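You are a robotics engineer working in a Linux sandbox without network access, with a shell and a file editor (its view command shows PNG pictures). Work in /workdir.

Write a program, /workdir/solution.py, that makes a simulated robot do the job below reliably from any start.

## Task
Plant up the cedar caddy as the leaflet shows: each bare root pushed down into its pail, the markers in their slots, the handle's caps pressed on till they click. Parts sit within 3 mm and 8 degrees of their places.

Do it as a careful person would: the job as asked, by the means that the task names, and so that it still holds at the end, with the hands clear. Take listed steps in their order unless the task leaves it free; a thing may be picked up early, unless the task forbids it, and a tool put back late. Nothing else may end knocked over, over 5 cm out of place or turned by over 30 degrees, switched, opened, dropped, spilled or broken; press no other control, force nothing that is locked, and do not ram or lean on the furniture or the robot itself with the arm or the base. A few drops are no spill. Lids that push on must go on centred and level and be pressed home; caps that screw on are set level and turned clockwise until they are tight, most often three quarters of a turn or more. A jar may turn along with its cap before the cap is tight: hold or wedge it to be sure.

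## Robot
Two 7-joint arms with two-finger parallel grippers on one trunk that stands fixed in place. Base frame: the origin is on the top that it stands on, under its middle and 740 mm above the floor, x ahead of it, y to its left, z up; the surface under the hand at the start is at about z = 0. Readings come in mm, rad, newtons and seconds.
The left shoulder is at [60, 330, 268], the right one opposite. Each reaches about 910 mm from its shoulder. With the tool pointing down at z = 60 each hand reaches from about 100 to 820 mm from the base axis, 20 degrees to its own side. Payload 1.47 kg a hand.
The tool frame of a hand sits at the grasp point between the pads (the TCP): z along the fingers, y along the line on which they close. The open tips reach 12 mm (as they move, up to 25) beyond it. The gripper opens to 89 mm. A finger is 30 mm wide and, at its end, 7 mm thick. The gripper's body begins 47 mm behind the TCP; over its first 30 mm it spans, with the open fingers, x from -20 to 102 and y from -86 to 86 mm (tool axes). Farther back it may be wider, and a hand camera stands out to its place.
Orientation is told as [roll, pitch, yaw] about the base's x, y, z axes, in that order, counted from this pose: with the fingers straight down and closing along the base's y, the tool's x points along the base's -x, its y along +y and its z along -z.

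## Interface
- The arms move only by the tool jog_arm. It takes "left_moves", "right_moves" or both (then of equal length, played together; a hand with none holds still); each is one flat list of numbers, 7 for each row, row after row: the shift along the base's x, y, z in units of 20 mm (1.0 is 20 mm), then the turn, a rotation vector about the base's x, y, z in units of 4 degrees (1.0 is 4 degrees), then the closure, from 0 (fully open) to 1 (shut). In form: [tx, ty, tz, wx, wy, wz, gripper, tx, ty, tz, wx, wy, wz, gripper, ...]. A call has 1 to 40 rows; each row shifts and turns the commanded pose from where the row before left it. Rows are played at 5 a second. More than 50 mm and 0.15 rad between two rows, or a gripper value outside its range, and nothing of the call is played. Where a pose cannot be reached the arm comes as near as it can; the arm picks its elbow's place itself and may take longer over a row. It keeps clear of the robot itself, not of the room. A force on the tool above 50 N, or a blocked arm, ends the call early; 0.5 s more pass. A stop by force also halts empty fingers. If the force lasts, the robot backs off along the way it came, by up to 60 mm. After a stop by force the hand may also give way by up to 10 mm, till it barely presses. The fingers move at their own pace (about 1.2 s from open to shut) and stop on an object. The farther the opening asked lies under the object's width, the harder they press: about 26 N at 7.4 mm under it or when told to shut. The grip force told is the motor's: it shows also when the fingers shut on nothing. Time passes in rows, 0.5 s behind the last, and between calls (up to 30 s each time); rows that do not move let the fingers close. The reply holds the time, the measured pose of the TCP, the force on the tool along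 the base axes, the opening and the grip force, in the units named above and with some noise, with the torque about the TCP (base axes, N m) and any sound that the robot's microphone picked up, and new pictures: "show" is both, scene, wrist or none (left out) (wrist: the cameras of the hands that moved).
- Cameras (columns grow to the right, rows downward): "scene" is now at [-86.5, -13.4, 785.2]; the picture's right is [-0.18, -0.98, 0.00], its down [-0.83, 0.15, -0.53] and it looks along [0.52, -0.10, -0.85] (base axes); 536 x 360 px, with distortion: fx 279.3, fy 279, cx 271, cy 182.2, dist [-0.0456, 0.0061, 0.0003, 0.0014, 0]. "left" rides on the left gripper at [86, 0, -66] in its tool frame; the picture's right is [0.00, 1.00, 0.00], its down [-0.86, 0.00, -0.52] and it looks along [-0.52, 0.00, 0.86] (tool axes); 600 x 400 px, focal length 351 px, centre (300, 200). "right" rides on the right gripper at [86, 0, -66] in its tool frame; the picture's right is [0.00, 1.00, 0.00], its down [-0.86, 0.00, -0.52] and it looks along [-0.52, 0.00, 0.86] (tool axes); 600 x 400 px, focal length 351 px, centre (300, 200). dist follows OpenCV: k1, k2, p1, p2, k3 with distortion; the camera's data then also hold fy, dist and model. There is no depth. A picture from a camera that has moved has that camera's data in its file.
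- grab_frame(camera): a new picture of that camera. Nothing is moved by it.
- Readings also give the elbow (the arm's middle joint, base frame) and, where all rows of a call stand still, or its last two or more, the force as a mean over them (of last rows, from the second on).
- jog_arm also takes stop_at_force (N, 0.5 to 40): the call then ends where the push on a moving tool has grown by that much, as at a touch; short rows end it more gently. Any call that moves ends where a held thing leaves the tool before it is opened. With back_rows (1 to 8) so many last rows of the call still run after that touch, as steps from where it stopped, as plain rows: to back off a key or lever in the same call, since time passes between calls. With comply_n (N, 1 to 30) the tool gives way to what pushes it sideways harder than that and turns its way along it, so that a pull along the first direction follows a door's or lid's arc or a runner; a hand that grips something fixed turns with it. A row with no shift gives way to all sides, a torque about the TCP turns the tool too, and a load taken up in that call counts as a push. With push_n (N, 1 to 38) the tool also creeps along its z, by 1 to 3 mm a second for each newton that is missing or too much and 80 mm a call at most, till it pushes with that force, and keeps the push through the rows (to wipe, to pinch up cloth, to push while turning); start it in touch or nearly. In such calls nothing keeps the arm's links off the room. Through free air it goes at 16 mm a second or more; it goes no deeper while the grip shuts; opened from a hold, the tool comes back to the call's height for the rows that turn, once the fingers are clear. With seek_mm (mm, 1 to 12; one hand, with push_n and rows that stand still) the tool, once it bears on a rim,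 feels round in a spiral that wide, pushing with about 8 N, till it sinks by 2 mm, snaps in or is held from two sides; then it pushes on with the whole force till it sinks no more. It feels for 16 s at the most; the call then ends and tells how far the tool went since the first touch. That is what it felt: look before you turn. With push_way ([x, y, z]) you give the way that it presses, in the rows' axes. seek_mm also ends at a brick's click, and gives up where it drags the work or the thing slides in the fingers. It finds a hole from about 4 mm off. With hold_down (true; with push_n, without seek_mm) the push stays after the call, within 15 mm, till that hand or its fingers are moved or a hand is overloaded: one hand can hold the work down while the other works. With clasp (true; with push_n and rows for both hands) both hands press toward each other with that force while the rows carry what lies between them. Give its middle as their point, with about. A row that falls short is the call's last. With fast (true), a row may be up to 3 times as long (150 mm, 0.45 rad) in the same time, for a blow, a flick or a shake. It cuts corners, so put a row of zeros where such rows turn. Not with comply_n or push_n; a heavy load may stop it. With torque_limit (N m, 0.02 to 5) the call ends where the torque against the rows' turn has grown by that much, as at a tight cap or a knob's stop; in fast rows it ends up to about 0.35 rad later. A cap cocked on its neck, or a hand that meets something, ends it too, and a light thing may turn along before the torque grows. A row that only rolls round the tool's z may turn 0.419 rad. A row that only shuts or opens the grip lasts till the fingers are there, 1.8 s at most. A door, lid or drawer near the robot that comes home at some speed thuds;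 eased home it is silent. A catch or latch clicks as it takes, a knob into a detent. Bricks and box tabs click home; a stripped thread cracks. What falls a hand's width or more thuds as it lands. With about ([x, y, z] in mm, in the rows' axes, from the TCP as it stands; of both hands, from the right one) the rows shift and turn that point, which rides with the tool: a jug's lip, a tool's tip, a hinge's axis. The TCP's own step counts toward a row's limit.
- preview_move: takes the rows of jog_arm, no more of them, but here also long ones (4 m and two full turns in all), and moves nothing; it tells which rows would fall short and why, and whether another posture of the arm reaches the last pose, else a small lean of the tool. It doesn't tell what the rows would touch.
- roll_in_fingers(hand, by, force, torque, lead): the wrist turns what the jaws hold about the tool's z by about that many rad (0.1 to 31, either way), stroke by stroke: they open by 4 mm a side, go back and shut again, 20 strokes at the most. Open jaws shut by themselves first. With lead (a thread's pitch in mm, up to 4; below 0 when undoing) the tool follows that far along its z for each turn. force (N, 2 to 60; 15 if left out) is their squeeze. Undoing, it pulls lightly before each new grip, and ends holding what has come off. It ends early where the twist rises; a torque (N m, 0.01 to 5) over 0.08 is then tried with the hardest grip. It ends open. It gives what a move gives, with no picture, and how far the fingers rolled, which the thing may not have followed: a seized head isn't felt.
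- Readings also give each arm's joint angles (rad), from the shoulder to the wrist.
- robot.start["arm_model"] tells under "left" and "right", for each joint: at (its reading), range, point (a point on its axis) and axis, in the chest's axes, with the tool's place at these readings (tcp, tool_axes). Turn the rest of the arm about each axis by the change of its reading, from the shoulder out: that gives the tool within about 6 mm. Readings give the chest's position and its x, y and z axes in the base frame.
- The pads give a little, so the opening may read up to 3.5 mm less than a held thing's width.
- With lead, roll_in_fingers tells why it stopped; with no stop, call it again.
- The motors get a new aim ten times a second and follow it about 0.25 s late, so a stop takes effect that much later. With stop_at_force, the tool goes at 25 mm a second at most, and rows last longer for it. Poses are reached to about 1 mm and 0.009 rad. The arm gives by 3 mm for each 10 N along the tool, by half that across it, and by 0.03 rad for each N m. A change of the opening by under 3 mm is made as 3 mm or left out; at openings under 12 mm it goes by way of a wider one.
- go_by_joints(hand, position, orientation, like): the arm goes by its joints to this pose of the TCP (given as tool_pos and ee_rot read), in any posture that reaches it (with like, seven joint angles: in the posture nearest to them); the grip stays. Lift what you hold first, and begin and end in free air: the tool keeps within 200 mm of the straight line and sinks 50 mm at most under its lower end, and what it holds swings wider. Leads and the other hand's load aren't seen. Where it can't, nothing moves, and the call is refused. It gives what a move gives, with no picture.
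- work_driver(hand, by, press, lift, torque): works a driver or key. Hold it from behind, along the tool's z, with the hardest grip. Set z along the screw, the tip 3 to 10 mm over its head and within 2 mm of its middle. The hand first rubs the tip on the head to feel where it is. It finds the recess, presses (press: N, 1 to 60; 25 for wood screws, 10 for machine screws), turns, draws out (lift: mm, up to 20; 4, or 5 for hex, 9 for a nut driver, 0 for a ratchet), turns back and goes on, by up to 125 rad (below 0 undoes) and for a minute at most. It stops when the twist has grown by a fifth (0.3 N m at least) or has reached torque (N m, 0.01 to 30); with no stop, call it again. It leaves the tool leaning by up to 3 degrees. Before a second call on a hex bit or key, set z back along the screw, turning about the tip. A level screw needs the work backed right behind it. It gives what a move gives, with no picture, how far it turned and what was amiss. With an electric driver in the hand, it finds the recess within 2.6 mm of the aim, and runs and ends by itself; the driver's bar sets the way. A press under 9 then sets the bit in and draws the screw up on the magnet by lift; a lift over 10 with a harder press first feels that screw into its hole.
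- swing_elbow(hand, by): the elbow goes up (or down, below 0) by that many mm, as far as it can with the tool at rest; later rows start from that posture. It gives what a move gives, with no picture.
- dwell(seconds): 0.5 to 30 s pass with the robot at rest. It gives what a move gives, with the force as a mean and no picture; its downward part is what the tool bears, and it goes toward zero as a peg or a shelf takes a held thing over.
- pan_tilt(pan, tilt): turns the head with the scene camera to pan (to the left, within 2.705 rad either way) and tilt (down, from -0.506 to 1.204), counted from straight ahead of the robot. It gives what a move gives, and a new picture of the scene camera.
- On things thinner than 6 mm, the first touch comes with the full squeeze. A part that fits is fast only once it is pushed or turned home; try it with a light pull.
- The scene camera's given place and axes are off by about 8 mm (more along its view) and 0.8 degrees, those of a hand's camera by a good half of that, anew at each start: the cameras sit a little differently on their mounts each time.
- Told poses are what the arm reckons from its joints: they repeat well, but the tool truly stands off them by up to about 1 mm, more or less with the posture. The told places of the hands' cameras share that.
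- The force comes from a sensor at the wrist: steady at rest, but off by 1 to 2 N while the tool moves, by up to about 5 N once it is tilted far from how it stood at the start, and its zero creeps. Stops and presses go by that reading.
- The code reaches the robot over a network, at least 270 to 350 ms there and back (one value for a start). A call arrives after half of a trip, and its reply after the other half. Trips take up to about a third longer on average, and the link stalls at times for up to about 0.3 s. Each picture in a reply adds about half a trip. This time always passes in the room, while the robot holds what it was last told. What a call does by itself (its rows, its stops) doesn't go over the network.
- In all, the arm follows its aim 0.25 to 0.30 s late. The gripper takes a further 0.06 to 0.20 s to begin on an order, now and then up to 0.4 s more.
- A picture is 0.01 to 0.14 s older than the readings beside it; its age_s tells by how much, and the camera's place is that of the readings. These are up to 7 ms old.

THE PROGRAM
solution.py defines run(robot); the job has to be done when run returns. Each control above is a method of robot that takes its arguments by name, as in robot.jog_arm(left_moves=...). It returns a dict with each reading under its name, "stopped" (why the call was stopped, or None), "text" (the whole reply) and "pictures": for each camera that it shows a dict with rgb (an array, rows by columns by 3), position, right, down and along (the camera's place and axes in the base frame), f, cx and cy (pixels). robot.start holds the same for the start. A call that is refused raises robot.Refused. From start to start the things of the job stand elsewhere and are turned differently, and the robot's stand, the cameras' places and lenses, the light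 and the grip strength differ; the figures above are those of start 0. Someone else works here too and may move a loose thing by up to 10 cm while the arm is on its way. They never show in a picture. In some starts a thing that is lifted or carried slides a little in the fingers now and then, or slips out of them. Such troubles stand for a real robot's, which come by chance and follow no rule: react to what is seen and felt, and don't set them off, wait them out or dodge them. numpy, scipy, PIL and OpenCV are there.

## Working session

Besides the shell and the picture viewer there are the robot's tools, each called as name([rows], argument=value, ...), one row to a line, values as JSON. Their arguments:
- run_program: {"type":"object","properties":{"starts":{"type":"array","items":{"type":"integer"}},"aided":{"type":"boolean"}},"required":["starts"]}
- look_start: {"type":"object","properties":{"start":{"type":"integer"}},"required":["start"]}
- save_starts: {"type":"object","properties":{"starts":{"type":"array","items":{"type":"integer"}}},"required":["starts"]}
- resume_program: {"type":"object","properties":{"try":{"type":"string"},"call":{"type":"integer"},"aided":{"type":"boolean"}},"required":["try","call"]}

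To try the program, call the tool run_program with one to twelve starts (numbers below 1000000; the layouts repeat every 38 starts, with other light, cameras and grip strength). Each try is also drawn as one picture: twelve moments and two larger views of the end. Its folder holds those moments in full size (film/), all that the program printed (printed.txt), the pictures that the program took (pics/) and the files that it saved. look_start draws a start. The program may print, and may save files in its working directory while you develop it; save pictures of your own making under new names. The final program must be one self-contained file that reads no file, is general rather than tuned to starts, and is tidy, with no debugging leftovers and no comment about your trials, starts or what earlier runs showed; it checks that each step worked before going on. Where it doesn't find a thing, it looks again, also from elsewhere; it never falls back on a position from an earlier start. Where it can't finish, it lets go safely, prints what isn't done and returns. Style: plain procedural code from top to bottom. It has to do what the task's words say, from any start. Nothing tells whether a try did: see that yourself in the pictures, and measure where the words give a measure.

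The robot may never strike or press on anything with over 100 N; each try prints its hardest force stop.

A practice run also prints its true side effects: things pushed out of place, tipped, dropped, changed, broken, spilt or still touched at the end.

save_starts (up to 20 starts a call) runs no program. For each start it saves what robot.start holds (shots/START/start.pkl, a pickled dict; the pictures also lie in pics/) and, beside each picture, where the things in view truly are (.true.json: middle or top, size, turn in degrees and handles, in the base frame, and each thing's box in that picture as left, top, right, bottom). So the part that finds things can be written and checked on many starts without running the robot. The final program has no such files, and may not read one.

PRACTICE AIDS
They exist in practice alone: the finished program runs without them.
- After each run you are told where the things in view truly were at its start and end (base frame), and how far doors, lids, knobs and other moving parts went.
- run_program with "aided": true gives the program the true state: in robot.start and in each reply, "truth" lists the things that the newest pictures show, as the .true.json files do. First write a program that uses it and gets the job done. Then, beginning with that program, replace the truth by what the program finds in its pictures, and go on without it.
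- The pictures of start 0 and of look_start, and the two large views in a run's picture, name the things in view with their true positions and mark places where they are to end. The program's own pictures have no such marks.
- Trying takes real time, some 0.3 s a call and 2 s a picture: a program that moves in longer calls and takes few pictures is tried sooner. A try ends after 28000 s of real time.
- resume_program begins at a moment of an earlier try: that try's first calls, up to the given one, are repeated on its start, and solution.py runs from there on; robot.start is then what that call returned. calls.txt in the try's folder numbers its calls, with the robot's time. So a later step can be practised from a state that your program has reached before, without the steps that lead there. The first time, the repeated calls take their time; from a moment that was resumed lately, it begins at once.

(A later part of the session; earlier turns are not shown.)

```bash
cd /workdir; cat src/g_with.py src/h_pails.py src/i_rosettes.py
```

```text
# ---------------------------------------------------------------- with a part in the hand

def squeeze(hand):
    """The fingers' mean force, once what they hold has come to rest."""
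    forces = []
    for _ in range(9):
        if len(forces) < 3:
            forces = forces + [reading(hand, "finger_force")] if play(hand, [], still=1) else []
    return np.mean(forces or [0.0])


def holding(hand, least):
    return reading(hand, "finger_gap") > least and (reading(hand, "finger_force") > 1.1 or squeeze(hand) > 0.5)


def in_tool(pic, hand):
    """The picture with its camera placed in a hand's tool axes, for measuring what that hand holds."""
    p, R = pose(hand)
    return dict(pic, at=(pic["at"] - p) @ R, axes=R.T @ pic["axes"])


def silhouette(pic, empty):
    """Pale where a picture differs from one of the same view with nothing in it."""
    change = np.log(cv2.GaussianBlur(pic["rgb"], (0, 0), 0.6) + 10) - np.log(cv2.GaussianBlur(empty["rgb"], (0, 0), 0.6) + 10)
    change = np.linalg.norm(change - np.median(change[::5, ::5], (0, 1)), axis=2)
    return repainted(pic, np.tanh(np.maximum(change - 0.06, 0) / 0.7))


def show_held(hand):
    """Silhouettes of the held part from three sides, taken beside the caddy by the other hand's camera and set right on the fingertips."""
    viewer, side = other(hand), 1 if hand == "right" else -1
    station, looking = np.array([330.0, np.clip(state["caddy"][1] - 270 * side, -400, 400), 330.0]), facing(-90 * side, -50)
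    yaws = [180 - 55 * side, 180 + 5 * side, 180 + 65 * side]
    if not travel(hand, station + 80 * UP, facing(yaws[0])):
        return []
    travel(viewer, station + (0, 200 * side, -36) - looking @ CAMERA_AT, looking, height=330, still=2)
    empty, pics, turns = take_picture(viewer), [], []
    for yaw in yaws:
        travel(hand, station, facing(yaw), still=2)
        pics.append(in_tool(take_picture(viewer), hand))
        turns.append(pose(hand)[1])
    park(viewer)
    gap = reading(hand, "finger_gap")
    tips = np.array([[0, y * (gap / 2 + 3.5), tip_reach(gap)] for y in (-1, 1)])

    def score(mean, tries, turn):
        return sum(match(pic, FINGERTIP, tip + mean @ R, np.eye(3), tip + tries @ R, np.eye(3)[None], turn < 3)[0]
                   for pic, R in zip(pics, turns) for tip in tips) * (1 - (np.linalg.norm(tries, axis=1) / 14) ** 2)

    offset = climb(score, np.zeros(3), (1.5, 1, 1.5))[0]
    DEBUG(hand, " arms' offset", offset)
    return [dict(silhouette(pic, empty), at=pic["at"] - offset @ R) for pic, R in zip(pics, turns)]


def measure_held(hand, grip, shape, below=0.0):
    """The grip as it really is, or None; the shape's origin lies so far below the grip's point."""
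    pics, fits = show_held(hand), []
    if not pics or not holding(hand, grip["shut"] / 3):
        return None
    for pivot in (0, 12, -12, 26, -26):
        axis = rotation([0, np.radians(pivot), 0]) @ grip["axis"]
        fits.append(fit_pose(pics, shape, grip["point"] - below * axis, upright_axes(axis, (0, 1, 0)), 2.5, np.array([5, 5, 0]), 10, 150))
    origin, axes, clear = fit_pose(pics, shape, *max(fits, key=lambda fit: fit[2])[:2], 0.8, np.array([3, 3, 0]))
    DEBUG(hand, "held", origin + below * axes[:, 2], axes[:, 2], "was", grip["point"], grip["axis"], [fit[2] for fit in fits], clear)
    return dict(grip, point=origin + below * axes[:, 2], axis=axes[:, 2]) if clear > 0.3 else None


def slid(hand, before, grip):
    """By how many pixels the held part has moved in the hand since its own camera took an earlier picture."""
    now = in_tool(take_picture(hand), hand)
    x, y = project(now, grip["point"]).astype(int)
    patches = [edges(pic)[0][y - 35 - more:y + 35 + more, x - 45 - more:x + 45 + more] for pic, more in ((now, 25), (before, 0))]
    score = cv2.matchTemplate(*patches, cv2.TM_CCOEFF_NORMED)
    return np.linalg.norm(np.subtract(np.unravel_index(score.argmax(), score.shape), 25))


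def in_sight(p, R, target, columns):
    """Whether the camera of a hand at this pose sees a target."""
    x, y, z = way = unit((target - p) @ R - CAMERA_AT)
    eye, depth = p + R @ CAMERA_AT, way @ CAMERA_ALONG
    line = target + np.arange(25, np.linalg.norm(eye - target), 6)[:, None] * unit(eye - target)
    return abs(y) < 0.7 * depth and abs(x * CAMERA_ALONG[2] - z * CAMERA_ALONG[0]) < 0.48 * depth and distances(line, columns).min() > 5


def side_views(hand, p, R, grip, target, hanging):
    """Three pictures of a target under the held part, from beside a pose and with the hand turned about as there."""
    pitch = np.arcsin(R[2, 0])
    Q = R @ rotation([0, np.clip(pitch, -0.45, 0.15) - pitch, 0])
    aside, behind = unit(Q[:, 1] * (1, 1, 0)), unit(Q[:, 0] * (1, 1, 0))
    points = np.vstack([hand_points(grip["shut"]), grip["point"] - hanging * grip["axis"]]) @ Q.T
    columns = obstacles(target)
    for up in (45, 60, 80, 105):
        middle = p + up * UP + (up - 40) * behind * (Q[2, 0] < -0.3)
        free = {far: clearance(middle + far * aside + points, columns) > 8 and stretch(hand, middle + far * aside, Q) < LONGEST + 6
                for far in range(-60, 61, 10)}
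        usable = [far for far in free if all(free[on] for on in free if 0 <= on * np.sign(far) <= abs(far))
                  and in_sight(middle + far * aside, Q, target, columns)]
        if len(usable) >= 7:
            break
    usable, pics = sorted(sorted(usable if len(usable) > 3 else [-30, 0, 30], key=abs)[:9]), []
    if not travel(hand, within_reach(hand, middle, Q), Q):
        return []
    for far in (usable[0], usable[-1], usable[len(usable) // 2]):
        play(hand, [(middle + far * aside, Q)], step=25, still=2)
        pics.append(dict(take_picture(hand), tool=pose(hand)))
    play(hand, [(middle, Q), (p + up * UP, R)], step=25)
    DEBUG(hand, " side views", up, usable[0], usable[-1])
    return pics


def seek(hand, seat_z, inside, rim, push):
    """Comes down on an opening and, where it meets the rim, feels its way in; gives how far above its seat the hand has stayed."""
    p, R = state["aim"][hand]
    lower(hand, p * (1, 1, 0) + (seat_z - 2) * UP, R, 3)
    above = pose(hand)[0][2] - seat_z
    DEBUG(hand, " touch", above)
    if above <= inside:
        push_down(hand, seat_z - 3, push, 1.0)
    elif above < rim:
        play(hand, [], still=4, push_n=push, seek_mm=4, push_way=[0.0, 0.0, -1.0])
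        DEBUG(hand, " sought", pose(hand)[0][2] - seat_z)
    return pose(hand)[0][2] - seat_z


def let_go(hand, gap, way=UP):
    set_gap(hand, gap, still=5)
    state["picks"].pop(hand, None)
    state["aim"][hand] = pose(hand)
    play(hand, [(pose(hand)[0] + far * way, pose(hand)[1]) for far in (5, 12, 25, 55)], step=15)


def put_back(hand):
    """Lets go of a held part where it was taken, or else low over a free spot."""
    if holding(hand, 1):
        state["aim"][hand] = pose(hand)
        shift(hand, 50 * UP, step=10)
        pick = state["picks"].get(hand) or {"p": free_spots(1)[0] + 40 * UP, "R": facing(180), "back": UP}
        if travel(hand, pick["p"] + 70 * UP, pick["R"]):
            lower(hand, pick["p"], pick["R"], 3)
            let_go(hand, reading(hand, "finger_gap") + 12, pick["back"])


def free_spots(count):
    """Places on the board that lie well clear of everything, the best first."""
    spots = on_caddy([(x, y, MAT_Z) for x in range(-130, 131, 10) for y in range(-360, 361, 10)])
    room = distances(spots + 5 * UP, obstacles(spots[0], within=2000)[1:]).min(1)
    cost = np.linalg.norm(spots - (330, 0, 0), axis=1) / 25 - np.minimum(room, 75)
    chosen = []
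    for spot in spots[np.argsort(cost)]:
        if len(chosen) < count and all(np.linalg.norm(spot - known) > 70 for known in chosen):
            chosen.append(spot)
    return chosen


def put_down(hand, grip, height, tilt=0.0):
    """Sets the held part on a free spot, its axis at this tilt and the grip's point so high; gives the place, or None.

    A lying part is turned so that there is room to take it aslant from its top.
    """
    lying, aslant, options = 0 < tilt < 180, leaning_grip(40, 5, 33, 56), []
    for spot in free_spots(5):
        columns = obstacles(spot)
        for axis in (direction(azimuth, tilt) for azimuth in (range(0, 360, 30) if lying else (0,))):
            again = cheapest(tool_poses(hand, aslant, spot + 22 * UP, axis, columns, (0,))) if lying else 0
            options += [dict(option, spot=spot, cost=option["cost"] + 1.5 * drop + min(again, 60)) for drop in (0, 3, 6, 9) for option in tool_poses(
                hand, grip, spot + (height + drop) * UP, axis, columns, (0,) if lying else range(0, 360, 30), UP)]
    place = first_reachable(hand, options, 12, 25)
    if not place or not travel(hand, place["p"] + 30 * UP, place["R"]):
        return None
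    lower(hand, place["p"], place["R"], 2.5)
    let_go(hand, reading(hand, "finger_gap") + 16)
    DEBUG(hand, "put down", place["spot"], place["room"], place["cost"])
    return place["spot"] + height * UP


def set_aside(hand, grip, thing, height, tilt=0.0):
    """Puts the held part down, so that it can be taken anew."""
    forget(thing)
    at = put_down(hand, grip, height, tilt)
    if at is None:
        raise GiveUp(f"there is no room to put a {thing['kind']} down")
    state["things"].insert(0, dict(thing, at=at, axis=UP))


def press_on(hand, top, without, sink, most, step):
    """Presses a part down with the shut fingertips; gives the height of its top under that force."""
    options = [option for lean in (0, 12, -12) for option in
               tool_poses(hand, leaning_grip(lean, 0, 0, 0, cost=abs(lean) / 3), top, UP, obstacles(top, without), way=UP)]
    option = first_reachable(hand, options)
    if not option:
        raise GiveUp("there is no room to press a part home")
    p, R = option["p"], option["R"]
    set_gap(hand, 0)
    if not travel(hand, p + (sink + 25) * UP, R):
        state["failed"] += [(p, R)] * 4
        return np.inf
    settle(hand, p + (sink + 6) * UP, R, tolerance=0.8)
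    lower(hand, state["aim"][hand][0] - (sink + 3) * UP, R, 2.5)
    shift(hand, 2 * UP)
    load = push_down(hand, p[2] - 4, most, step)
    height = top[2] + pose(hand)[0][2] - p[2]
    DEBUG(hand, "pressed", height - top[2], load, option["room"], state["heard"][-30:])
    shift(hand, 40 * UP, step=10)
    return height


# ---------------------------------------------------------------- step 1: the pails

def pail_place(colour):
    return on_caddy((PAIL_X, PLACES_Y[PAILS.index(colour)], SOIL_Z))


def plan_pail(hand, pail):
    """A grip by the rim with room both where the pail stands and at its hole; a fallen one is taken aslant, or as it can be."""
    seat, columns, tilt, options = pail_place(pail["colour"]), obstacles(pail["at"], pail), angle(pail["axis"], UP), []
    if tilt < 45:
        for lean in (0, 12, -12, 22, -22):
            grip = leaning_grip(lean, 18 - 0.27 * abs(lean), 54, 68, beyond=7.5, cost=abs(lean) / 10)
            options += paired(tool_poses(hand, grip, pail["at"], pail["axis"], columns),
                              tool_poses(hand, grip, seat, UP, obstacles(seat, pail), way=UP))
        return options
    if tilt < 135:
        grips = [leaning_grip(side * lean, 10, 54, 66, beyond=7.5, cost=30 * (lean > 56)) for lean in (44, 34, 50, 70, 84) for side in (1, -1)]
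        grips += [dict(leaning_grip(90, 0, 50, 64, cost=40 + abs(across)), axis=np.array([0.0, side, 0]), point=np.array([across, 17.5 * side, 15]))
                  for side in (1, -1) for across in (0, 8, -8)]
    else:
        grips = [leaning_grip(lean, 10, 48, 66, beyond=-25, cost=30 * (lean == 180)) for lean in (135, -135, 180)]
    turns = (0, 10, -10, 20, -20) if tilt < 135 else range(0, 360, 20)
    return [option for grip in grips for option in tool_poses(hand, grip, pail["at"], pail["axis"], columns, turns)]


def lower_pail(hand, grip, colour):
    """Lets the held pail down into its hole; False if it would not go in."""
    seat = pail_place(colour)
    place = first_reachable(hand, tool_poses(hand, grip, seat, UP, obstacles(seat), way=UP))
    if not place or not travel(hand, place["p"] + 60 * UP, place["R"]) or not holding(hand, 40):
        return False
    p, R = place["p"], place["R"]
    error = settle(hand, p + 38 * UP, R, grip["point"], 0.7)
    lower(hand, state["aim"][hand][0] + error - 37 * UP, R, 4)
    DEBUG(hand, "pail down", pose(hand)[0] - p, place["room"], grip["point"], grip["axis"])
    if pose(hand)[0][2] - p[2] < 9:
        let_go(hand, 68)
        return True
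    play(hand, [(p + 60 * UP, R)])
    return False


def is_seated(hand, colour):
    """Only an upright pail sinks deep enough for the hole in its soil to be at its place."""
    pics = [view_from(hand, pail_place(colour) + (30, aside, 240), 180, 20) for aside in (-70, 70)]
    follow_caddy(pics)
    hole = find_mark(pics, pail_place(colour), (4.5,), 9)
    DEBUG(hand, "seated", hole is not None and hole - pail_place(colour))
    return hole is not None and np.linalg.norm(hole[:2] - pail_place(colour)[:2]) < 3 and hole[2] < SOIL_Z + 4


def seat_pails():
    for _ in range(40):
        if not still_wanted("pail", PAILS):
            return
        pail = next_thing("pail")
        hand, pick = choose_grip(pail, plan_pail)
        if not pick or not reach_for(hand, pick, pail):
            continue
        set_gap(hand, pick["grip"]["shut"] - 6)
        shift(hand, 70 * UP, step=20)
        grip, colour, lowered = pick["grip"], pail["colour"], False
        for attempt in range(3):
            if (attempt or pail["axis"][2] < 0.7) and holding(hand, 40) and angle(grip["axis"], -UP) < 56:
                grip = measure_held(hand, grip, PAIL) or grip
            if not holding(hand, 40) or angle(grip["axis"], -UP) > 30:
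                break
            lowered = lower_pail(hand, grip, colour)
            if lowered:
                break
        if lowered and is_seated(hand, colour):
            forget(pail)
            state["placed"].append(dict(pail, at=pail_place(colour), axis=UP))
        elif not lowered and holding(hand, 40):
            lean = angle(grip["axis"], -UP)
            set_aside(hand, grip, pail, *((42.5, 0) if lean < 55 else (27, 84) if lean < 150 else (7.5, 180)))
    raise GiveUp("the pails could not all be seated")


# ---------------------------------------------------------------- step 2: the rosettes

PLANTED_Z = 76.7


def soil_hole(colour):
    return pail_place(PAILS[ROSETTES.index(colour)])


def crown_span(rosette, closing):
    """The crown's width along a line of closing, and the middle of that width."""
    along = (rosette["leaves"] - rosette["at"]) @ closing
    low, high = min(along.min(), -14.5), max(along.max(), 14.5)
    return high - low + 1.5, rosette["at"] + closing * (low + high) / 2


def planting_poses(hand, grip, colour, without=None):
    """Poses with the root ten millimetres deep in its pail."""
    hole = soil_hole(colour)
    return tool_poses(hand, grip, hole + (CROWN - 10) * UP, UP, obstacles(hole, without), way=UP)


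def plan_rosette(hand, rosette):
    """A standing crown is taken where it is narrow; a lying one aslant, so that the hand can set it upright, or else from above."""
    axis, columns, options = rosette["axis"], obstacles(rosette["at"], rosette), []
    if axis[2] > 0.9:
        lines = [direction(azimuth, 90) for azimuth in range(0, 180, 10)]
        widths = np.array([crown_span(rosette, line)[0] for line in lines])
        costs = 0.4 * (widths - widths.min()) + 1.5 * (widths - np.minimum(np.roll(widths, 1), np.roll(widths, -1))).clip(0)
        holds = [(0, 9, 0, 0), (15, 8, 0, 1), (-15, 8, 0, 1), (30, 7, 0, 3), (0, 9, 7, 9), (0, 9, -7, 9)]
    else:
        lines = [rotation(np.radians(roll) * axis) @ unit(np.cross(UP, axis)) for roll in (0, 10, -10, 20, -20)]
        costs = [0, 1, 1, 3, 3]
        holds = [(side * lean, depth, side * across, cost + 4 * (side < 0)) for side in (1, -1) for lean, depth, across, cost in
                 ((44, 7, 0, 3), (44, 5.5, 0, 4.5), (35, 6, -3, 0), (52, 7, 2, 12), (26, 5, -5, 0),
                  (69, 7, 0, 40), (69, 7, 8, 42), (69, 7, -8, 42), (58, 7, 8, 42), (85, 7, -6, 43), (85, 7, 6, 43))]
    if axis[2] < -0.2:
        lines, costs = [rotation(np.radians(roll) * axis) @ lines[0] for roll in range(0, 180, 15)], [0] * 12
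        holds = [(side * lean, depth, side * across, lean / 2) for side in (1, -1) for lean in (85, 110, 135, 155, 180) for depth in (7, 5) for across in (0, -8, 8)]
    for lean, depth, across, cost in holds:
        places = planting_poses(hand, leaning_grip(lean, depth, 35, 46, across=across), rosette["colour"], rosette)
        for line, more in zip(lines, costs):
            width, middle = crown_span(rosette, line)
            for spare in (14, 7):
                grip = leaning_grip(lean, depth, width - 2, width + spare, across=across, cost=cost + more + 3 * (spare < 10))
                picks = tool_poses(hand, grip, middle, axis, columns, (0, 180), closing=line)
                options += picks if abs(lean) > 56 else paired(picks, places)
    return options


def grip_gently(hand, gap):
    """Tries ever narrower openings, and lets the leaves spring back between them, till they press back a little."""
    while gap > 24:
        set_gap(hand, gap + 4.5)
        set_gap(hand, gap)
        pressure = squeeze(hand)
        DEBUG(hand, "  squeeze", gap, pressure)
        if pressure > 1.1:
            return True
        gap -= np.clip((1.6 - pressure) / 0.8, 0.6, 1.6)
    return False


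def lift_rosette(hand, rosette):
    """Straight up, unless the root lies under the edge of the stand."""
    x, y = caddy_local(rosette["at"] - CROWN * rosette["axis"])[:2] - STAND[:2]
    under = np.array(STAND[2:4]) + 6 - np.abs([x, y])
    if rosette["axis"][2] < 0.9 and under.min() > 0:
        side = under.argmin()
        shift(hand, 3 * UP + caddy_axes()[:, side] * np.sign((x, y)[side]) * (under[side] + 3), step=4)
    shift(hand, 70 * UP, step=10)


def find_soil_hole(pics, near):
    """By the hole itself where that agrees with the outline of its pail, else by the outline; None if neither shows."""
    if not pics:
        return None
    mark, (fit, _, clear) = find_mark(pics, near, (4.5,), 7), fit_shape(pics, PAIL, near, UP, 1.5, 1)
    DEBUG("right", " soil", mark is not None and mark - near, fit - near, clear)
    if mark is not None and (clear < 0.5 or np.linalg.norm((mark - fit)[:2]) < 1.5):
        return mark
    return np.array([*fit[:2], near[2]]) if clear >= 0.5 else None


def insert_root(hand, grip, colour, place):
    """Feeds the root into the hole in the soil and lets go; False if it missed or has moved in the fingers."""
    before = take_picture(hand)
    p, R, hole = place["p"], place["R"], soil_hole(colour)
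    found = find_soil_hole(side_views(hand, p + 10 * UP, R, grip, hole, CROWN), hole)
    DEBUG(hand, "hole", found is not None and found - hole, "room", place["room"], "yaw", np.degrees(reading(hand, "ee_rot")))
    if found is None or not holding(hand, 20):
        return False
    p, points, columns = p + found - hole, grip_points(grip) @ R.T, obstacles(hole)
    deepest = max(down for down in range(10) if down == 0 or clearance(place["p"] - down * UP + points, columns) > 1.5)
    for across, aside in ((0, 0), (1.6, 0), (-1.6, 0), (0, 1.6), (0, -1.6)):
        if slid(hand, before, grip) > 3.5:
            DEBUG(hand, " slid")
            break
        top = p + 14 * UP + across * unit(R[:, 0] * (1, 1, 0)) + aside * unit(R[:, 1] * (1, 1, 0))
        error = settle(hand, top, R, grip["point"] - CROWN * grip["axis"])
        load = push_down(hand, p[2] + 3, 0.8, 1.5)
        DEBUG(hand, " poke", error, pose(hand)[0] - p, load, slid(hand, before, grip))
        if not holding(hand, 20) or (pose(hand)[0][2] < p[2] + 5 and (reading(hand, "finger_force") > 4 or slid(hand, before, grip) < 12)):
            if holding(hand, 20):
                load = push_down(hand, p[2] - deepest, 2.0, 1.5)
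            DEBUG(hand, " in", deepest, pose(hand)[0] - p, load, state["heard"][-20:])
            let_go(hand, grip["open"])
            return True
        play(hand, [(top + 6 * UP, R)], step=5)
    shift(hand, 40 * UP, step=10)
    return False


def stands_in_pail(hand, colour):
    place = soil_hole(colour) * (1, 1, 0) + PLANTED_Z * UP
    pics = [view_from(hand, place + (30, aside, 230), 180, 20) for aside in (-80, 80)]
    follow_caddy(pics)
    middle = nearest_blobs(pics, colour, place + 5 * UP, 200)[1]
    DEBUG(hand, "in pail", middle is not None and middle - place, tell(colour + " rosette"))
    return middle is not None and np.linalg.norm(middle[:2] - place[:2]) < 9 and -6 < middle[2] - place[2] < 26


def press_root_home(hand, colour, heard):
    """Presses on the crown till the root is heard to take, or the crown is down; False if it does not stand in its pail."""
    top = soil_hole(colour) * (1, 1, 0) + 85.5 * UP
    for _ in range(3):
        if not stands_in_pail(hand, colour):
            return False
        if "snap" in state["heard"][heard:] or press_on(hand, top, None, 14, 8, 1.0) < top[2] + 1.5 or "snap" in state["heard"][heard:]:
            return True
    raise GiveUp(f"the {colour} rosette does not go down into its pail")


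def in_own_pail(rosette):
    return rosette["axis"][2] > 0.9 and np.linalg.norm((rosette["at"] - soil_hole(rosette["colour"]))[:2]) < 9


def note_planted(rosette):
    forget(rosette)
    state["placed"].append(dict(rosette, at=soil_hole(rosette["colour"]) * (1, 1, 0) + PLANTED_Z * UP, axis=UP))


def plant_rosettes():
    for _ in range(40):
        wanted = still_wanted("rosette", ROSETTES)
        if not wanted:
            return
        rosette = min((next_thing("rosette", colour) for colour in wanted), key=lambda thing: (thing.get("hemmed in", 0), thing["axis"][2] < 0.9))
        colour, stood = rosette["colour"], rosette["axis"][2] > 0.9
        hand, pick = choose_grip(rosette, plan_rosette)
        if in_own_pail(rosette) and any(rosette is thing for thing in state["things"]) and press_root_home(hand, colour, len(state["heard"])):
            note_planted(rosette)
            continue
        if not pick or (stood and rosette["axis"][2] < 0.9 and len(wanted) > 1) or not reach_for(hand, pick, rosette, 4):
            continue
        if not grip_gently(hand, pick["grip"]["shut"] + 4.5):
            DEBUG(hand, "no grip")
            let_go(hand, pick["grip"]["open"], pick["back"])
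            continue
        lift_rosette(hand, rosette)
        gap, heard, inserted = reading(hand, "finger_gap"), len(state["heard"]), False
        grip = dict(pick["grip"], shut=gap, open=gap + 9)
        for _ in range(3):
            if inserted or not holding(hand, 20) or angle(grip["axis"], -UP) > 56:
                break
            measured = measure_held(hand, grip, ROOT, CROWN)
            if measured:
                grip, place = measured, first_reachable(hand, planting_poses(hand, measured, colour))
                if not place:
                    break
                inserted = insert_root(hand, grip, colour, place)
        if inserted and press_root_home(hand, colour, heard):
            note_planted(rosette)
        elif not inserted and holding(hand, 20):
            lean = angle(grip["axis"], -UP)
            set_aside(hand, grip, rosette, *((26, 45 + lean) if lean < 24 else (17, 69) if lean < 115 else (27, lean - 48)))
    raise GiveUp("the rosettes could not all be planted")
```

```bash
cd /workdir; cat src/j_markers.py src/k_bar.py src/l_caps.py src/m_run.py src/x_dev.py
```

```text
# ---------------------------------------------------------------- step 3: the markers

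def slot_place(colour):
    return on_caddy((SLOT_X, PLACES_Y[MARKERS.index(colour)], DECK_Z))


def plan_marker(hand, marker):
    """A grip from above on the two faces of the head; a fallen marker is pinched by the edges of its stem."""
    columns, options = obstacles(marker["at"], marker), []
    for side in (1, -1):
        if marker["axis"][2] > 0.8:
            grip = dict(leaning_grip(0, 5, 3, 20), side=side * np.sign(marker["axes"][:, 1] @ caddy_axes()[:, 0]))
            places = slot_poses(hand, grip, marker["colour"], marker)
            options += paired(tool_poses(hand, grip, marker["at"], marker["axis"], columns, (0,), UP, side * marker["axes"][:, 1]), places) if places else []
            continue
        for lean, along, wide in [(lean, along, wide) for lean in (90, 75, 105, 60) for along in (34, 42, 50) for wide in (26, 19)]:
            grip = leaning_grip(side * lean, 2, 12, wide, -along, cost=abs(lean - 90) / 3 + (along - 34) / 4 + (26 - wide) / 3 + 4 * (side < 0))
            options += tool_poses(hand, grip, marker["at"], marker["axis"], columns, (0, 180), closing=marker["axes"][:, 0])
    return options


def hand_over(giver, held):
    """The other hand takes a marker by the faces of its head; held is the head's place and axes in the giver's tool axes."""
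    taker, side = other(giver), 1 if giver == "right" else -1
    head, axes = np.array([330.0, 0.0, 330.0]), upright_axes(unit((0, side, 1)), (0, -side, 1))
    R, grip = axes @ held[1].T, dict(leaning_grip(0, 5, 3, 20), side=0)
    Q = upright_axes(-axes[:, 2], np.cross(-axes[:, 2], (1, 0, 0)))
    set_gap(taker, 24, still=0)
    if not travel(giver, head - R @ held[0], R) or not travel(taker, head - Q @ (grip["point"] + 90 * UP), Q, 420):
        return None
    pics = []
    for aside in (45, -35, 0):
        play(taker, [(head - Q @ (grip["point"] + (0, aside, 70)), Q)], step=20, still=2)
        pics.append(take_picture(taker))
    head, axes, clear = fit_pose(pics, MARKER, head, axes, 2.5, 4)
    DEBUG(taker, "handed", head, axes[:, 2], axes[:, 1], clear)
    Q = upright_axes(-axes[:, 2], axes[:, 1] * np.sign(axes[:, 1] @ Q[:, 1]))
    p = head + 0.5 * axes[:, 1] - Q @ grip["point"]
    if clear > 0.4 and holding(giver, 6) and play(taker, [(p - 40 * Q[:, 2], Q), (p - 30 * Q[:, 2], Q)], step=10, still=2):
        if lower(taker, 2 * p - 30 * Q[:, 2] - pose(taker)[0], Q, 3):
            set_gap(taker, 0, still=5)
            if holding(taker, 1):
                let_go(giver, 30, -R[:, 2])
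                park(giver)
                return grip
    set_gap(taker, 24, still=4)
    play(taker, [(p - 90 * Q[:, 2], Q)], step=15)
    park(taker)
    return None


def slot_poses(hand, grip, colour, without=None):
    """The marker keeps the face that it showed in the rack; one that has fallen goes in either way round."""
    slot = slot_place(colour)
    return tool_poses(hand, grip, slot + 25 * UP, UP, obstacles(slot, without), (0,) if grip["side"] else (0, 180), UP,
                      (grip["side"] or 1) * caddy_axes()[:, 0])


def insert_marker(hand, grip, colour):
    """Feeds the stem into its slot; False if it missed."""
    place = first_reachable(hand, slot_poses(hand, grip, colour))
    if not place:
        return False
    slot, R = slot_place(colour), place["R"]
    pics = side_views(hand, place["p"] + 20 * UP, R, grip, slot, 50)
    found = find_mark(pics, slot, (2.0, 6.0), 7, caddy_axes())
    DEBUG(hand, "slot", found is not None and found - slot, place["room"])
    if not pics or not holding(hand, 1):
        return False
    p = place["p"] + (0 if found is None else (found - slot) * (1, 1, 0))
    settle(hand, p + 36 * UP, R, grip["point"] - 50 * grip["axis"], 0.5)
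    short = seek(hand, p[2], 20, 28, 12)
    DEBUG(hand, "marker in", short, pose(hand)[0] - p)
    if short < 4:
        let_go(hand, 14)
        return True
    play(hand, [(pose(hand)[0] + 45 * UP, R)], step=10)
    return False


def is_slotted(hand, colour):
    place = slot_place(colour) + 25 * UP
    pics = [view_from(hand, place + (140, aside, 220), 180, 0) for aside in (-70, 70)]
    at, axes, clear = fit_pose(pics, MARKER, place, upright_axes(UP, caddy_axes()[:, 0]), 1.5, 1.5)
    DEBUG(hand, "slotted", at - place, axes[:, 2], clear, tell(colour + " marker"))
    return clear > 0.4 and np.linalg.norm(at - place) < 5


def set_markers():
    for _ in range(40):
        if not still_wanted("marker", MARKERS):
            return
        marker = next_thing("marker")
        hand, pick = choose_grip(marker, plan_marker)
        if not pick or not reach_for(hand, pick, marker, 4):
            continue
        grip, colour, fallen, inserted = pick["grip"], marker["colour"], marker["axis"][2] <= 0.8, False
        if fallen and not state["reply"]["stopped"]:
            lower(hand, pose(hand)[0] - 3 * pick["back"], pick["R"], 2)
        set_gap(hand, 0, still=5)
        p, R = pose(hand)
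        play(hand, [(p + up * UP, pick["R"]) for up in (8, 20, 70)], step=12)
        if fallen and holding(hand, 6):
            taken = hand_over(hand, ((marker["at"] - p) @ R, R.T @ marker["axes"]))
            if not taken:
                put_back(hand)
                continue
            hand, grip = other(hand), taken
        for _ in range(3):
            if not inserted and holding(hand, 1):
                grip = measure_held(hand, grip, MARKER) or grip
                inserted = holding(hand, 1) and insert_marker(hand, grip, colour)
        if inserted and is_slotted(hand, colour):
            forget(marker)
            state["placed"].append(dict(marker, at=slot_place(colour) + 25 * UP, axis=UP))
        elif not inserted and holding(hand, 1):
            set_aside(hand, grip, marker, 42, 50)
    raise GiveUp("the markers could not all be set")


# ---------------------------------------------------------------- step 4: the handle bar

BAR_Z = 140.0


def bar_axes(outward, up):
    return upright_axes(up, np.cross(up, outward))


def fit_bar(pics, ends):
    """Fits the bar's outline, beginning at a hole that is seen well from two sides."""
    holes, fits = [find_mark(pics, end, (4.5,), 18) for end in ends], []
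    sure = all(hole is not None for hole in holes) and abs(np.linalg.norm(holes[0] - holes[1]) - 300) < 5
    for hole, far in [holes] if sure else zip(holes, ends[::-1]):
        if hole is not None:
            outward = unit(hole - far)
            for up in (rotation(np.radians(roll) * outward) @ unit(np.cross(np.cross(outward, UP), outward)) for roll in (0, 16, -16, 32, -32)):
                fits.append(fit_pose(pics, BAR, hole - 7 * up, bar_axes(outward, up), 0.5, np.array([6, 0.15, 0.15] if sure else [6, 2, 1.5]), 10, 120))
    at, axes, clear = max(fits, key=lambda fit: fit[2], default=(None, None, 0))
    if clear > 0.6:
        ends = at + [(0, 0, 7), (-300, 0, 7)] @ axes.T
        return {"ends": ends, "at": ends.mean(0), "axis": axes[:, 2], "clear": clear}
    return None


def measure_bar(hand, bar):
    """Measures the bar closely; follows it if it has been moved. False if it is not there."""
    for _ in range(3):
        pics = [close_view(hand, end, further, aside) for end in bar["ends"] for further, aside in ((0, 0.3), (70, -0.3))]
        fit = fit_bar(pics, bar["ends"])
        if fit:
            bar.update(fit)
            add_neighbours(pics, bar, 200)
            return True
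        seen = sight_bar(pics)
        if not seen:
            break
        bar.update(seen)
    return False


def peg_places(side):
    """The tops of both pegs, first the one at that side."""
    return on_caddy(PEG_TOPS[::side])


def swings_free(hand, pick, place):
    """Whether the bar's far end stays off the robot while the hand turns from one pose to the other."""
    a, b = polar(hand, pick["p"], pick["R"]), polar(hand, place["p"], place["R"])
    ends = np.array([(p - (300 - pick["grip"]["point"][0]) * R[:, 0])[:2] for p, R in (unpolar(hand, q) for q in np.linspace(a, b, 25))])
    gaps = [np.linalg.norm(ends - column, axis=1) for column in (MAST, *SHOULDER.values())]
    return abs(a[3] - b[3]) < 2.8 and all(gap.min() > min(gap[0] - 1, 85) for gap in gaps)


def plan_bar(hand, bar):
    """A grip near one end, with the hand's camera over the hole there."""
    options = []
    for end, far in (bar["ends"], bar["ends"][::-1]):
        axes = bar_axes(unit(end - far), bar["axis"])
        for side in (side for side in (1, -1) if side * axes[:, 0] @ caddy_axes()[:, 1] > -0.5):
            pegs = peg_places(side)
            for along, depth, wide in [(along, depth, wide) for along in (60, 75, 100, 130) for depth in (3.5, 1) for wide in (40, 32)]:
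                grip = dict(leaning_grip(0, depth, 22, wide, across=along, cost=(along - 60) / 8 + (3.5 - depth) + (40 - wide) / 4),
                            side=side, rest={"kind": "bar", "at": end - 7 * axes[:, 2], "axes": axes})
                picks = tool_poses(hand, grip, grip["rest"]["at"], bar["axis"], obstacles(end - along * axes[:, 0], bar), (0,), None, -axes[:, 1])
                places = tool_poses(hand, grip, pegs[0] - 19 * UP, UP, obstacles(pegs[0], bar), (0,), UP, np.cross(pegs[0] - pegs[1], UP))
                if picks and places and swings_free(hand, picks[0], places[0]):
                    options += paired(picks, places)
    return options


def bar_in_hand(hand, at, axes):
    """The nearer hole's middle and the bar's axes, in the tool's axes."""
    play(hand, [], still=2)
    pics = [in_tool(take_picture(hand), hand)]
    fits = [fit_pose(pics, BAR, at, tilted(axes, (0, pitch, 0)), np.array([2.5 * (at[0] < 80), 0.4, 1.5]), np.array([0, 2, 0.3])) for pitch in (0, 6, -6)]
    fit = max(fits, key=lambda fit: fit[2])
    DEBUG(hand, "bar in hand", fit[0], np.degrees(rotvec(axes.T @ fit[1])), [fit[2] for fit in fits])
    return fit[:2] if fit[2] > 0.4 else (at, axes)


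def bar_pose(held, ends):
    """The tool's pose that has the middles of both holes at these places."""
    outward = unit(ends[0] - ends[1])
    R = bar_axes(outward, unit(np.cross(np.cross(outward, UP), outward))) @ held[1].T
    return ends[0] - R @ held[0], R


def sink_bar(hand, held, ends, lowest, most):
    """Lowers the ends step by step to these heights while each gives way to its peg; False if one stays blocked."""
    def loads():
        p, R = pose(hand)
        return force(hand), reading(hand, "ft_torque") - np.cross(R @ held[0] / 1000, force(hand))

    play(hand, [bar_pose(held, ends)], step=8, still=3)
    zero, waited = loads(), 0
    while waited < 5 and holding(hand, 15):
        total, moment = np.subtract(loads(), zero)
        far = np.cross(unit(ends[0] - ends[1]), moment) / 0.3
        load = np.array([total - far, far])
        high, free = ends[:, 2] > lowest, load[:, 2] < most
        if not high.any() and free.all():
            return True
        ends[:, :2] += np.clip(load[:, :2] * [[0.3], [1.0]], -0.6, 0.6)
        ends[:, 2] -= high * free * (1.0 if free.all() or lowest[0] > BAR_Z + 10 else 0.0)
        waited = 0 if (high & free).any() and (free.all() or lowest[0] > BAR_Z + 10) else waited + 1
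        play(hand, [bar_pose(held, ends)], still=3)
    DEBUG(hand, " blocked", ends[:, 2], load)
    return False


def thread_bar(hand, grip, held):
    """Puts the nearer hole on its peg, then the farther one, and lets the bar down; False if it would not go."""
    pegs = peg_places(grip["side"])
    p, R = bar_pose(held, pegs + 7 * UP)
    pics = side_views(hand, p + (held[0][0] - 45) * R[:, 0], R, grip, pegs[0], 7)
    if not pics:
        return False
    top, _, clear = fit_shape(pics[:2], PEG, pegs[0], UP, 2, 0.01)
    DEBUG(hand, "peg", top - pegs[0], clear)
    above = pegs + (top - pegs[0]) * (clear > 0.4) * (1, 1, 0) + [[0, 0, 11], [0, 0, 20]]
    along, across = unit(pegs[0] - pegs[1]), caddy_axes()[:, 0]
    for x, y in ((0, 0), (2.3, 0), (-2.3, 0), (0, 2.3), (0, -2.3), (2.3, 2.3), (-2.3, -2.3), (2.3, -2.3), (-2.3, 2.3)):
        ends = above + x * across + y * along
        settle(hand, *bar_pose(held, ends), held[0], 0.5)
        ends += state["aim"][hand][0] - bar_pose(held, ends)[0]
        if sink_bar(hand, held, ends, pegs[:, 2] + (1, 12), (2.5, 0.6)):
            break
        shift(hand, 8 * UP, step=4)
    else:
        return False
    DEBUG(hand, "near end in", x, y, ends - pegs)
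    start = ends.copy()
    for x in (0, 2.5, -2.5, 5, -5, 7.5, -7.5):
        ends = start + np.outer((0, x), across)
        if sink_bar(hand, held, ends, pegs[:, 2] + (1, -1), (2.5, 0.6)):
            break
        play(hand, [bar_pose(held, np.c_[ends[:, :2], start[:, 2]])], still=1)
    else:
        return False
    DEBUG(hand, "far end in", x, ends - pegs)
    sink_bar(hand, held, ends, np.full(2, BAR_Z - 3), (5.0, 0.9))
    DEBUG(hand, "bar down", ends - pegs, pose(hand)[0] + pose(hand)[1] @ held[0] - pegs[0])
    return (pose(hand)[0] + pose(hand)[1] @ held[0])[2] < BAR_Z + 6


def bar_heights(hand):
    """How far each end of the bar lies above its seat; None where it is not on its peg."""
    heights = []
    for side in (1, -1):
        peg, far = peg_places(side)
        pics = [view_from(hand, peg + (further, aside - 20 * side, 170), 180, 22) for further, aside in ((-30, 50), (70, -50))]
        fits = [fit_pose(pics, BAR_ON_PEG, peg * (1, 1, 0) + z * UP, bar_axes(unit(peg - far), UP), 1.5, 0.5) for z in (BAR_Z, BAR_Z + 5)]
        at, _, clear = max(fits, key=lambda fit: fit[2])
        DEBUG(hand, "bar end", at - peg, clear, tell("handle bar"))
        heights.append(at[2] - BAR_Z if clear > 0.45 and np.linalg.norm(at[:2] - peg[:2]) < 6 else None)
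    return heights


def fit_handle():
    for _ in range(6):
        bar = next_thing("bar")
        hand, pick = choose_grip(bar, plan_bar)
        if not pick or not reach_for(hand, pick, pick["grip"]["rest"], 4):
            continue
        set_gap(hand, 0, still=6)
        play(hand, [(pose(hand)[0] + up * UP, pick["R"]) for up in (5, 20, 80)], step=12)
        grip, down = pick["grip"], False
        held = grip["point"], np.diag([1.0, -1.0, -1.0])
        for _ in range(3):
            if down or not travel(hand, *bar_pose(held, peg_places(grip["side"]) + 60 * UP)) or not holding(hand, 15):
                break
            held = bar_in_hand(hand, *held)
            down = thread_bar(hand, grip, held) and angle(bar_in_hand(hand, *held)[1][:, 0], held[1][:, 0]) < 2.5
            if not down:
                state["aim"][hand] = pose(hand)
                shift(hand, 45 * UP, step=5)
        if down:
            let_go(hand, 40)
            if all(height is not None and height < 6 for height in bar_heights(hand)):
                forget(bar)
                state["placed"].append(dict(bar, at=on_caddy((PAIL_X, 0, BAR_Z)), ends=peg_places(1) - 12 * UP, axis=UP))
                return
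        elif holding(hand, 15):
            break
    raise GiveUp("the handle bar does not go on its pegs")


# ---------------------------------------------------------------- step 5: the caps

def plan_cap(hand, cap):
    """A standing cap is taken from above where the arm can; else, and where it lies, with the corner of the pads."""
    tilt, columns, options = angle(cap["axis"], UP), obstacles(cap["at"], cap), []
    turns = range(0, 360, 15) if abs(cap["axis"][2]) > 0.8 else (0, 10, -10, 20, -20)
    if tilt < 40:
        for lean, across in ((0, 0), (12, 0), (-12, 0), (0, 9), (0, -9)):
            for wide in (40, 31):
                grip = leaning_grip(lean, 7.5 - 0.25 * abs(lean), 22, wide, across=across, cost=abs(lean) / 6 + abs(across) / 2 + (40 - wide) / 4)
                options += tool_poses(hand, grip, cap["at"], cap["axis"], columns, turns)
    for lean in (25, 38, 50) if tilt < 40 else (tilt - 45, tilt - 35, tilt - 53):
        for side, depth, across, wide in [(side, *hold, wide) for side in (1, -1) for hold in ((6.4, 9.6), (5, 6)) for wide in (38, 30)]:
            toward = side if tilt < 40 else -side
            grip = leaning_grip(side * lean, depth, 22, wide, 2, toward * across, 12 * (tilt < 40) + (38 - wide) / 4)
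            options += tool_poses(hand, grip, cap["at"], cap["axis"], columns, turns)
    return options


def set_cap(hand, grip, side):
    """Feeds the held cap onto a peg till it holds there; False if it missed."""
    peg, far = peg_places(side)
    place = first_reachable(hand, tool_poses(hand, grip, peg + 2 * UP, UP, obstacles(peg), way=UP))
    if not place:
        return False
    p, R = place["p"] - 2 * UP, place["R"]
    pics = side_views(hand, p + 10 * UP, R, grip, peg, 11)
    if not pics or not holding(hand, 15):
        return False
    at, _, clear = fit_pose(pics, BAR_ON_PEG, peg - 19 * UP, bar_axes(unit(peg - far), UP), 2, 0.3)
    DEBUG(hand, "peg", at + 19 * UP - peg, clear, place["room"])
    state["pegs"][side] = peg = peg + (at - peg) * (1, 1, 0) * (clear > 0.4)
    p = peg - R @ grip["point"]
    settle(hand, p + 16 * UP, R, grip["point"] - 11 * grip["axis"], 0.5)
    short = seek(hand, p[2], 7, 18, 8)
    DEBUG(hand, "cap on", short, pose(hand)[0] - p, state["heard"][-20:])
    if short < 7:
        let_go(hand, 36)
        return True
    play(hand, [(pose(hand)[0] + 40 * UP, R)], step=10)
    return False


def cap_height(hand, side):
    """How far the cap stands above its seat on a peg; None if there is none."""
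    peg = state["pegs"][side]
    pics = [view_from(hand, peg + (further, aside, 170), 180, 22) for further, aside in ((-20, 70), (70, -70))]
    at, _, clear = fit_shape(pics, CAP, peg + 2 * UP, UP, 2.5, 0.01)
    DEBUG(hand, "cap height", at - peg, clear, tell("wooden cap"))
    return at[2] - peg[2] if clear > 0.5 and np.linalg.norm(at[:2] - peg[:2]) < 6 else None


def press_caps():
    state["pegs"], bare = {}, [1, -1]
    for _ in range(30):
        if not bare:
            return
        cap = next_thing("cap")
        hand, pick = choose_grip(cap, plan_cap)
        if not pick or not reach_for(hand, pick, cap, 4):
            continue
        set_gap(hand, 0, still=6)
        play(hand, [(pose(hand)[0] + far * pick["back"], pick["R"]) for far in (5, 20, 70)], step=15)
        grip, heard, on = pick["grip"], len(state["heard"]), False
        side = max(bare) if hand == "left" else min(bare)
        for attempt in range(3):
            if attempt:
                grip = measure_held(hand, grip, CAP) or grip
            if on or not holding(hand, 15) or angle(grip["axis"], -UP) > 20:
                break
            on = set_cap(hand, grip, side)
            if on:
                break
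        if on:
            for _ in range(3):
                if "snap" not in state["heard"][heard:]:
                    press_on(hand, state["pegs"][side] + 11 * UP, None, 9, 42, 1.0)
            height = cap_height(hand, side)
            if height is not None and height > 3 and "snap" not in state["heard"][heard:]:
                raise GiveUp("a cap does not click home")
            if height is not None:
                forget(cap)
                bare.remove(side)
                state["placed"].append(dict(cap, at=state["pegs"][side], axis=UP))
        elif holding(hand, 15):
            left = max(angle(grip["axis"], -UP) - 50, 0)
            tilt = left if left < 26 else 90
            set_aside(hand, grip, cap, 11 * (np.cos(np.radians(tilt)) + np.sin(np.radians(tilt))), tilt)
    raise GiveUp("the caps could not both be pressed on")


# ---------------------------------------------------------------- the whole job

def run(robot):
    begin(robot)
    steps = [("seating the pails", seat_pails), ("planting the rosettes", plant_rosettes), ("setting the markers", set_markers),
             ("fitting the handle bar", fit_handle), ("pressing on the caps", press_caps)]
    try:
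        look_round()
        while steps:
            steps[0][1]()
            steps.pop(0)
        print("The caddy is planted up.")
    except (GiveUp, robot.Refused) as trouble:
        print(f"Stopped: {trouble}. Not done: {', '.join(name for name, _ in steps)}.")
    for hand in sorted(HANDS, key=lambda hand: abs(pose(hand)[0][1])):
        try:
            put_back(hand)
            park(hand)
        except robot.Refused:
            print(f"The {hand} hand could not be taken aside.")

import pickle,time as _time,base64,zlib
np.set_printoptions(precision=1,suppress=True,linewidth=190)
VERBOSE=open('debug.txt','w')
def V(*a): return np.array(a,float)
def fmt(a):
    if isinstance(a,(float,np.floating)): return f'{a:.2f}'
    if isinstance(a,np.ndarray): return np.array2string(a,precision=2 if np.abs(a).max()<=1.001 else 1).replace('  ',' ')
    if isinstance(a,(tuple,list)): return '('+' '.join(map(fmt,a))+')'
    return str(a)
def DEBUG(h,*a):
    r=state['reply']
    print(f"#{CALLS[0]} t{r['time']:.0f}",h[0],*map(fmt,a),'| F',fmt(force(h)),'gap',r[h+'_finger_gap'],r[h+'_finger_force'],r.get('heard',''),(r['stopped'] or '')[:50],file=VERBOSE,flush=True)
CALLS=[0]; PICS=[]; CAP_CALLS=1700
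class Counted:
    def __init__(s,r): s.r=r; s.start=r.start; s.Refused=r.Refused
    def __getattr__(s,n):
        def f(**k):
            if CALLS[0]>CAP_CALLS: raise GiveUp('too many calls')
            CALLS[0]+=1; r=getattr(s.r,n)(**k)
            if n=='jog_arm' and r['stopped'] and 'stop_at_force' not in k and 'push_n' not in k: print(f'#{CALLS[0]} STOP',r['stopped'][:90],file=VERBOSE,flush=True)
            if n=='jog_arm' and 'out of reach' in r['text']: print(f'#{CALLS[0]} SHORT',[v for k,v in r.items() if 'out of reach' in k][0][:110],r['left_joint angles' if 'left_moves' in k else 'right_joint angles'],file=VERBOSE,flush=True)
            if n=='preview_move' and 'fall short' in str(r): print(f'#{CALLS[0]} PREVIEW',str(r)[str(r).find('fall short')+10:][:120],file=VERBOSE,flush=True)
            if n=='go_by_joints': print(f'#{CALLS[0]} BY JOINTS',file=VERBOSE,flush=True)
            if 'thud' in str(r.get('heard','')): print(f'#{CALLS[0]} THUD',file=VERBOSE,flush=True)
            if n=='grab_frame' and 'truth' in r: state['truth']=r['truth']
            return r
        return f
_take=take_picture
def take_picture(hand):
    pic=_take(hand); PICS.append(dict(pic,rgb=pic['rgb'].astype('u1'),call=CALLS[0],poses={h:pose(h) for h in HANDS},q=reading(hand,'joint angles'),truth=state.get('truth'))); return pic
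def tell(name):
    T=state.get('truth') or []; T=T['things'] if isinstance(T,dict) else T
    return [(t['name'],t['centre'],t['tilt']) for t in T if name in t['name']]
def strip(t): return t
def checkpoint(name):
    s={k:state[k] for k in('caddy','fix','grey','not_there','failed')}; s.update({k:[strip(t) for t in state[k]] for k in('things','placed')})
    pickle.dump(s,open(f'cp_{name}.pkl','wb')); print(f'#{CALLS[0]} checkpoint',name,file=VERBOSE,flush=True)
def dev_run(robot,stages,restore=None,first=0):
    t0=_time.time(); begin(Counted(robot)); CALLS[0]=first; done=[]
    if restore: state.update(pickle.loads(zlib.decompress(base64.b64decode(restore))),views=[])
    try:
        for st in stages:
            st(); checkpoint(st.__name__); done.append(st.__name__)
    except Exception as e:
        if not isinstance(e,GiveUp):
            import traceback; traceback.print_exc(); traceback.print_exc(file=VERBOSE)
        print('GIVEUP',e); print('GIVEUP',e,file=VERBOSE)
    except GiveUp as e: print('GIVEUP',e); print('GIVEUP',e,file=VERBOSE)
    finally:
        VERBOSE.flush()
        for p in PICS: p['rgb']=cv2.imencode('.png',p['rgb'])[1]; p['free']=cv2.imencode('.png',p['free'])[1]
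        pickle.dump(dict(pics=PICS,fix=state['fix'],grey=state['grey'],caddy=state.get('caddy')),open('pics.pkl','wb'))
    print('done',done[-1:],CALLS[0],'calls',len(PICS),'pics',round(_time.time()-t0),'s')
```

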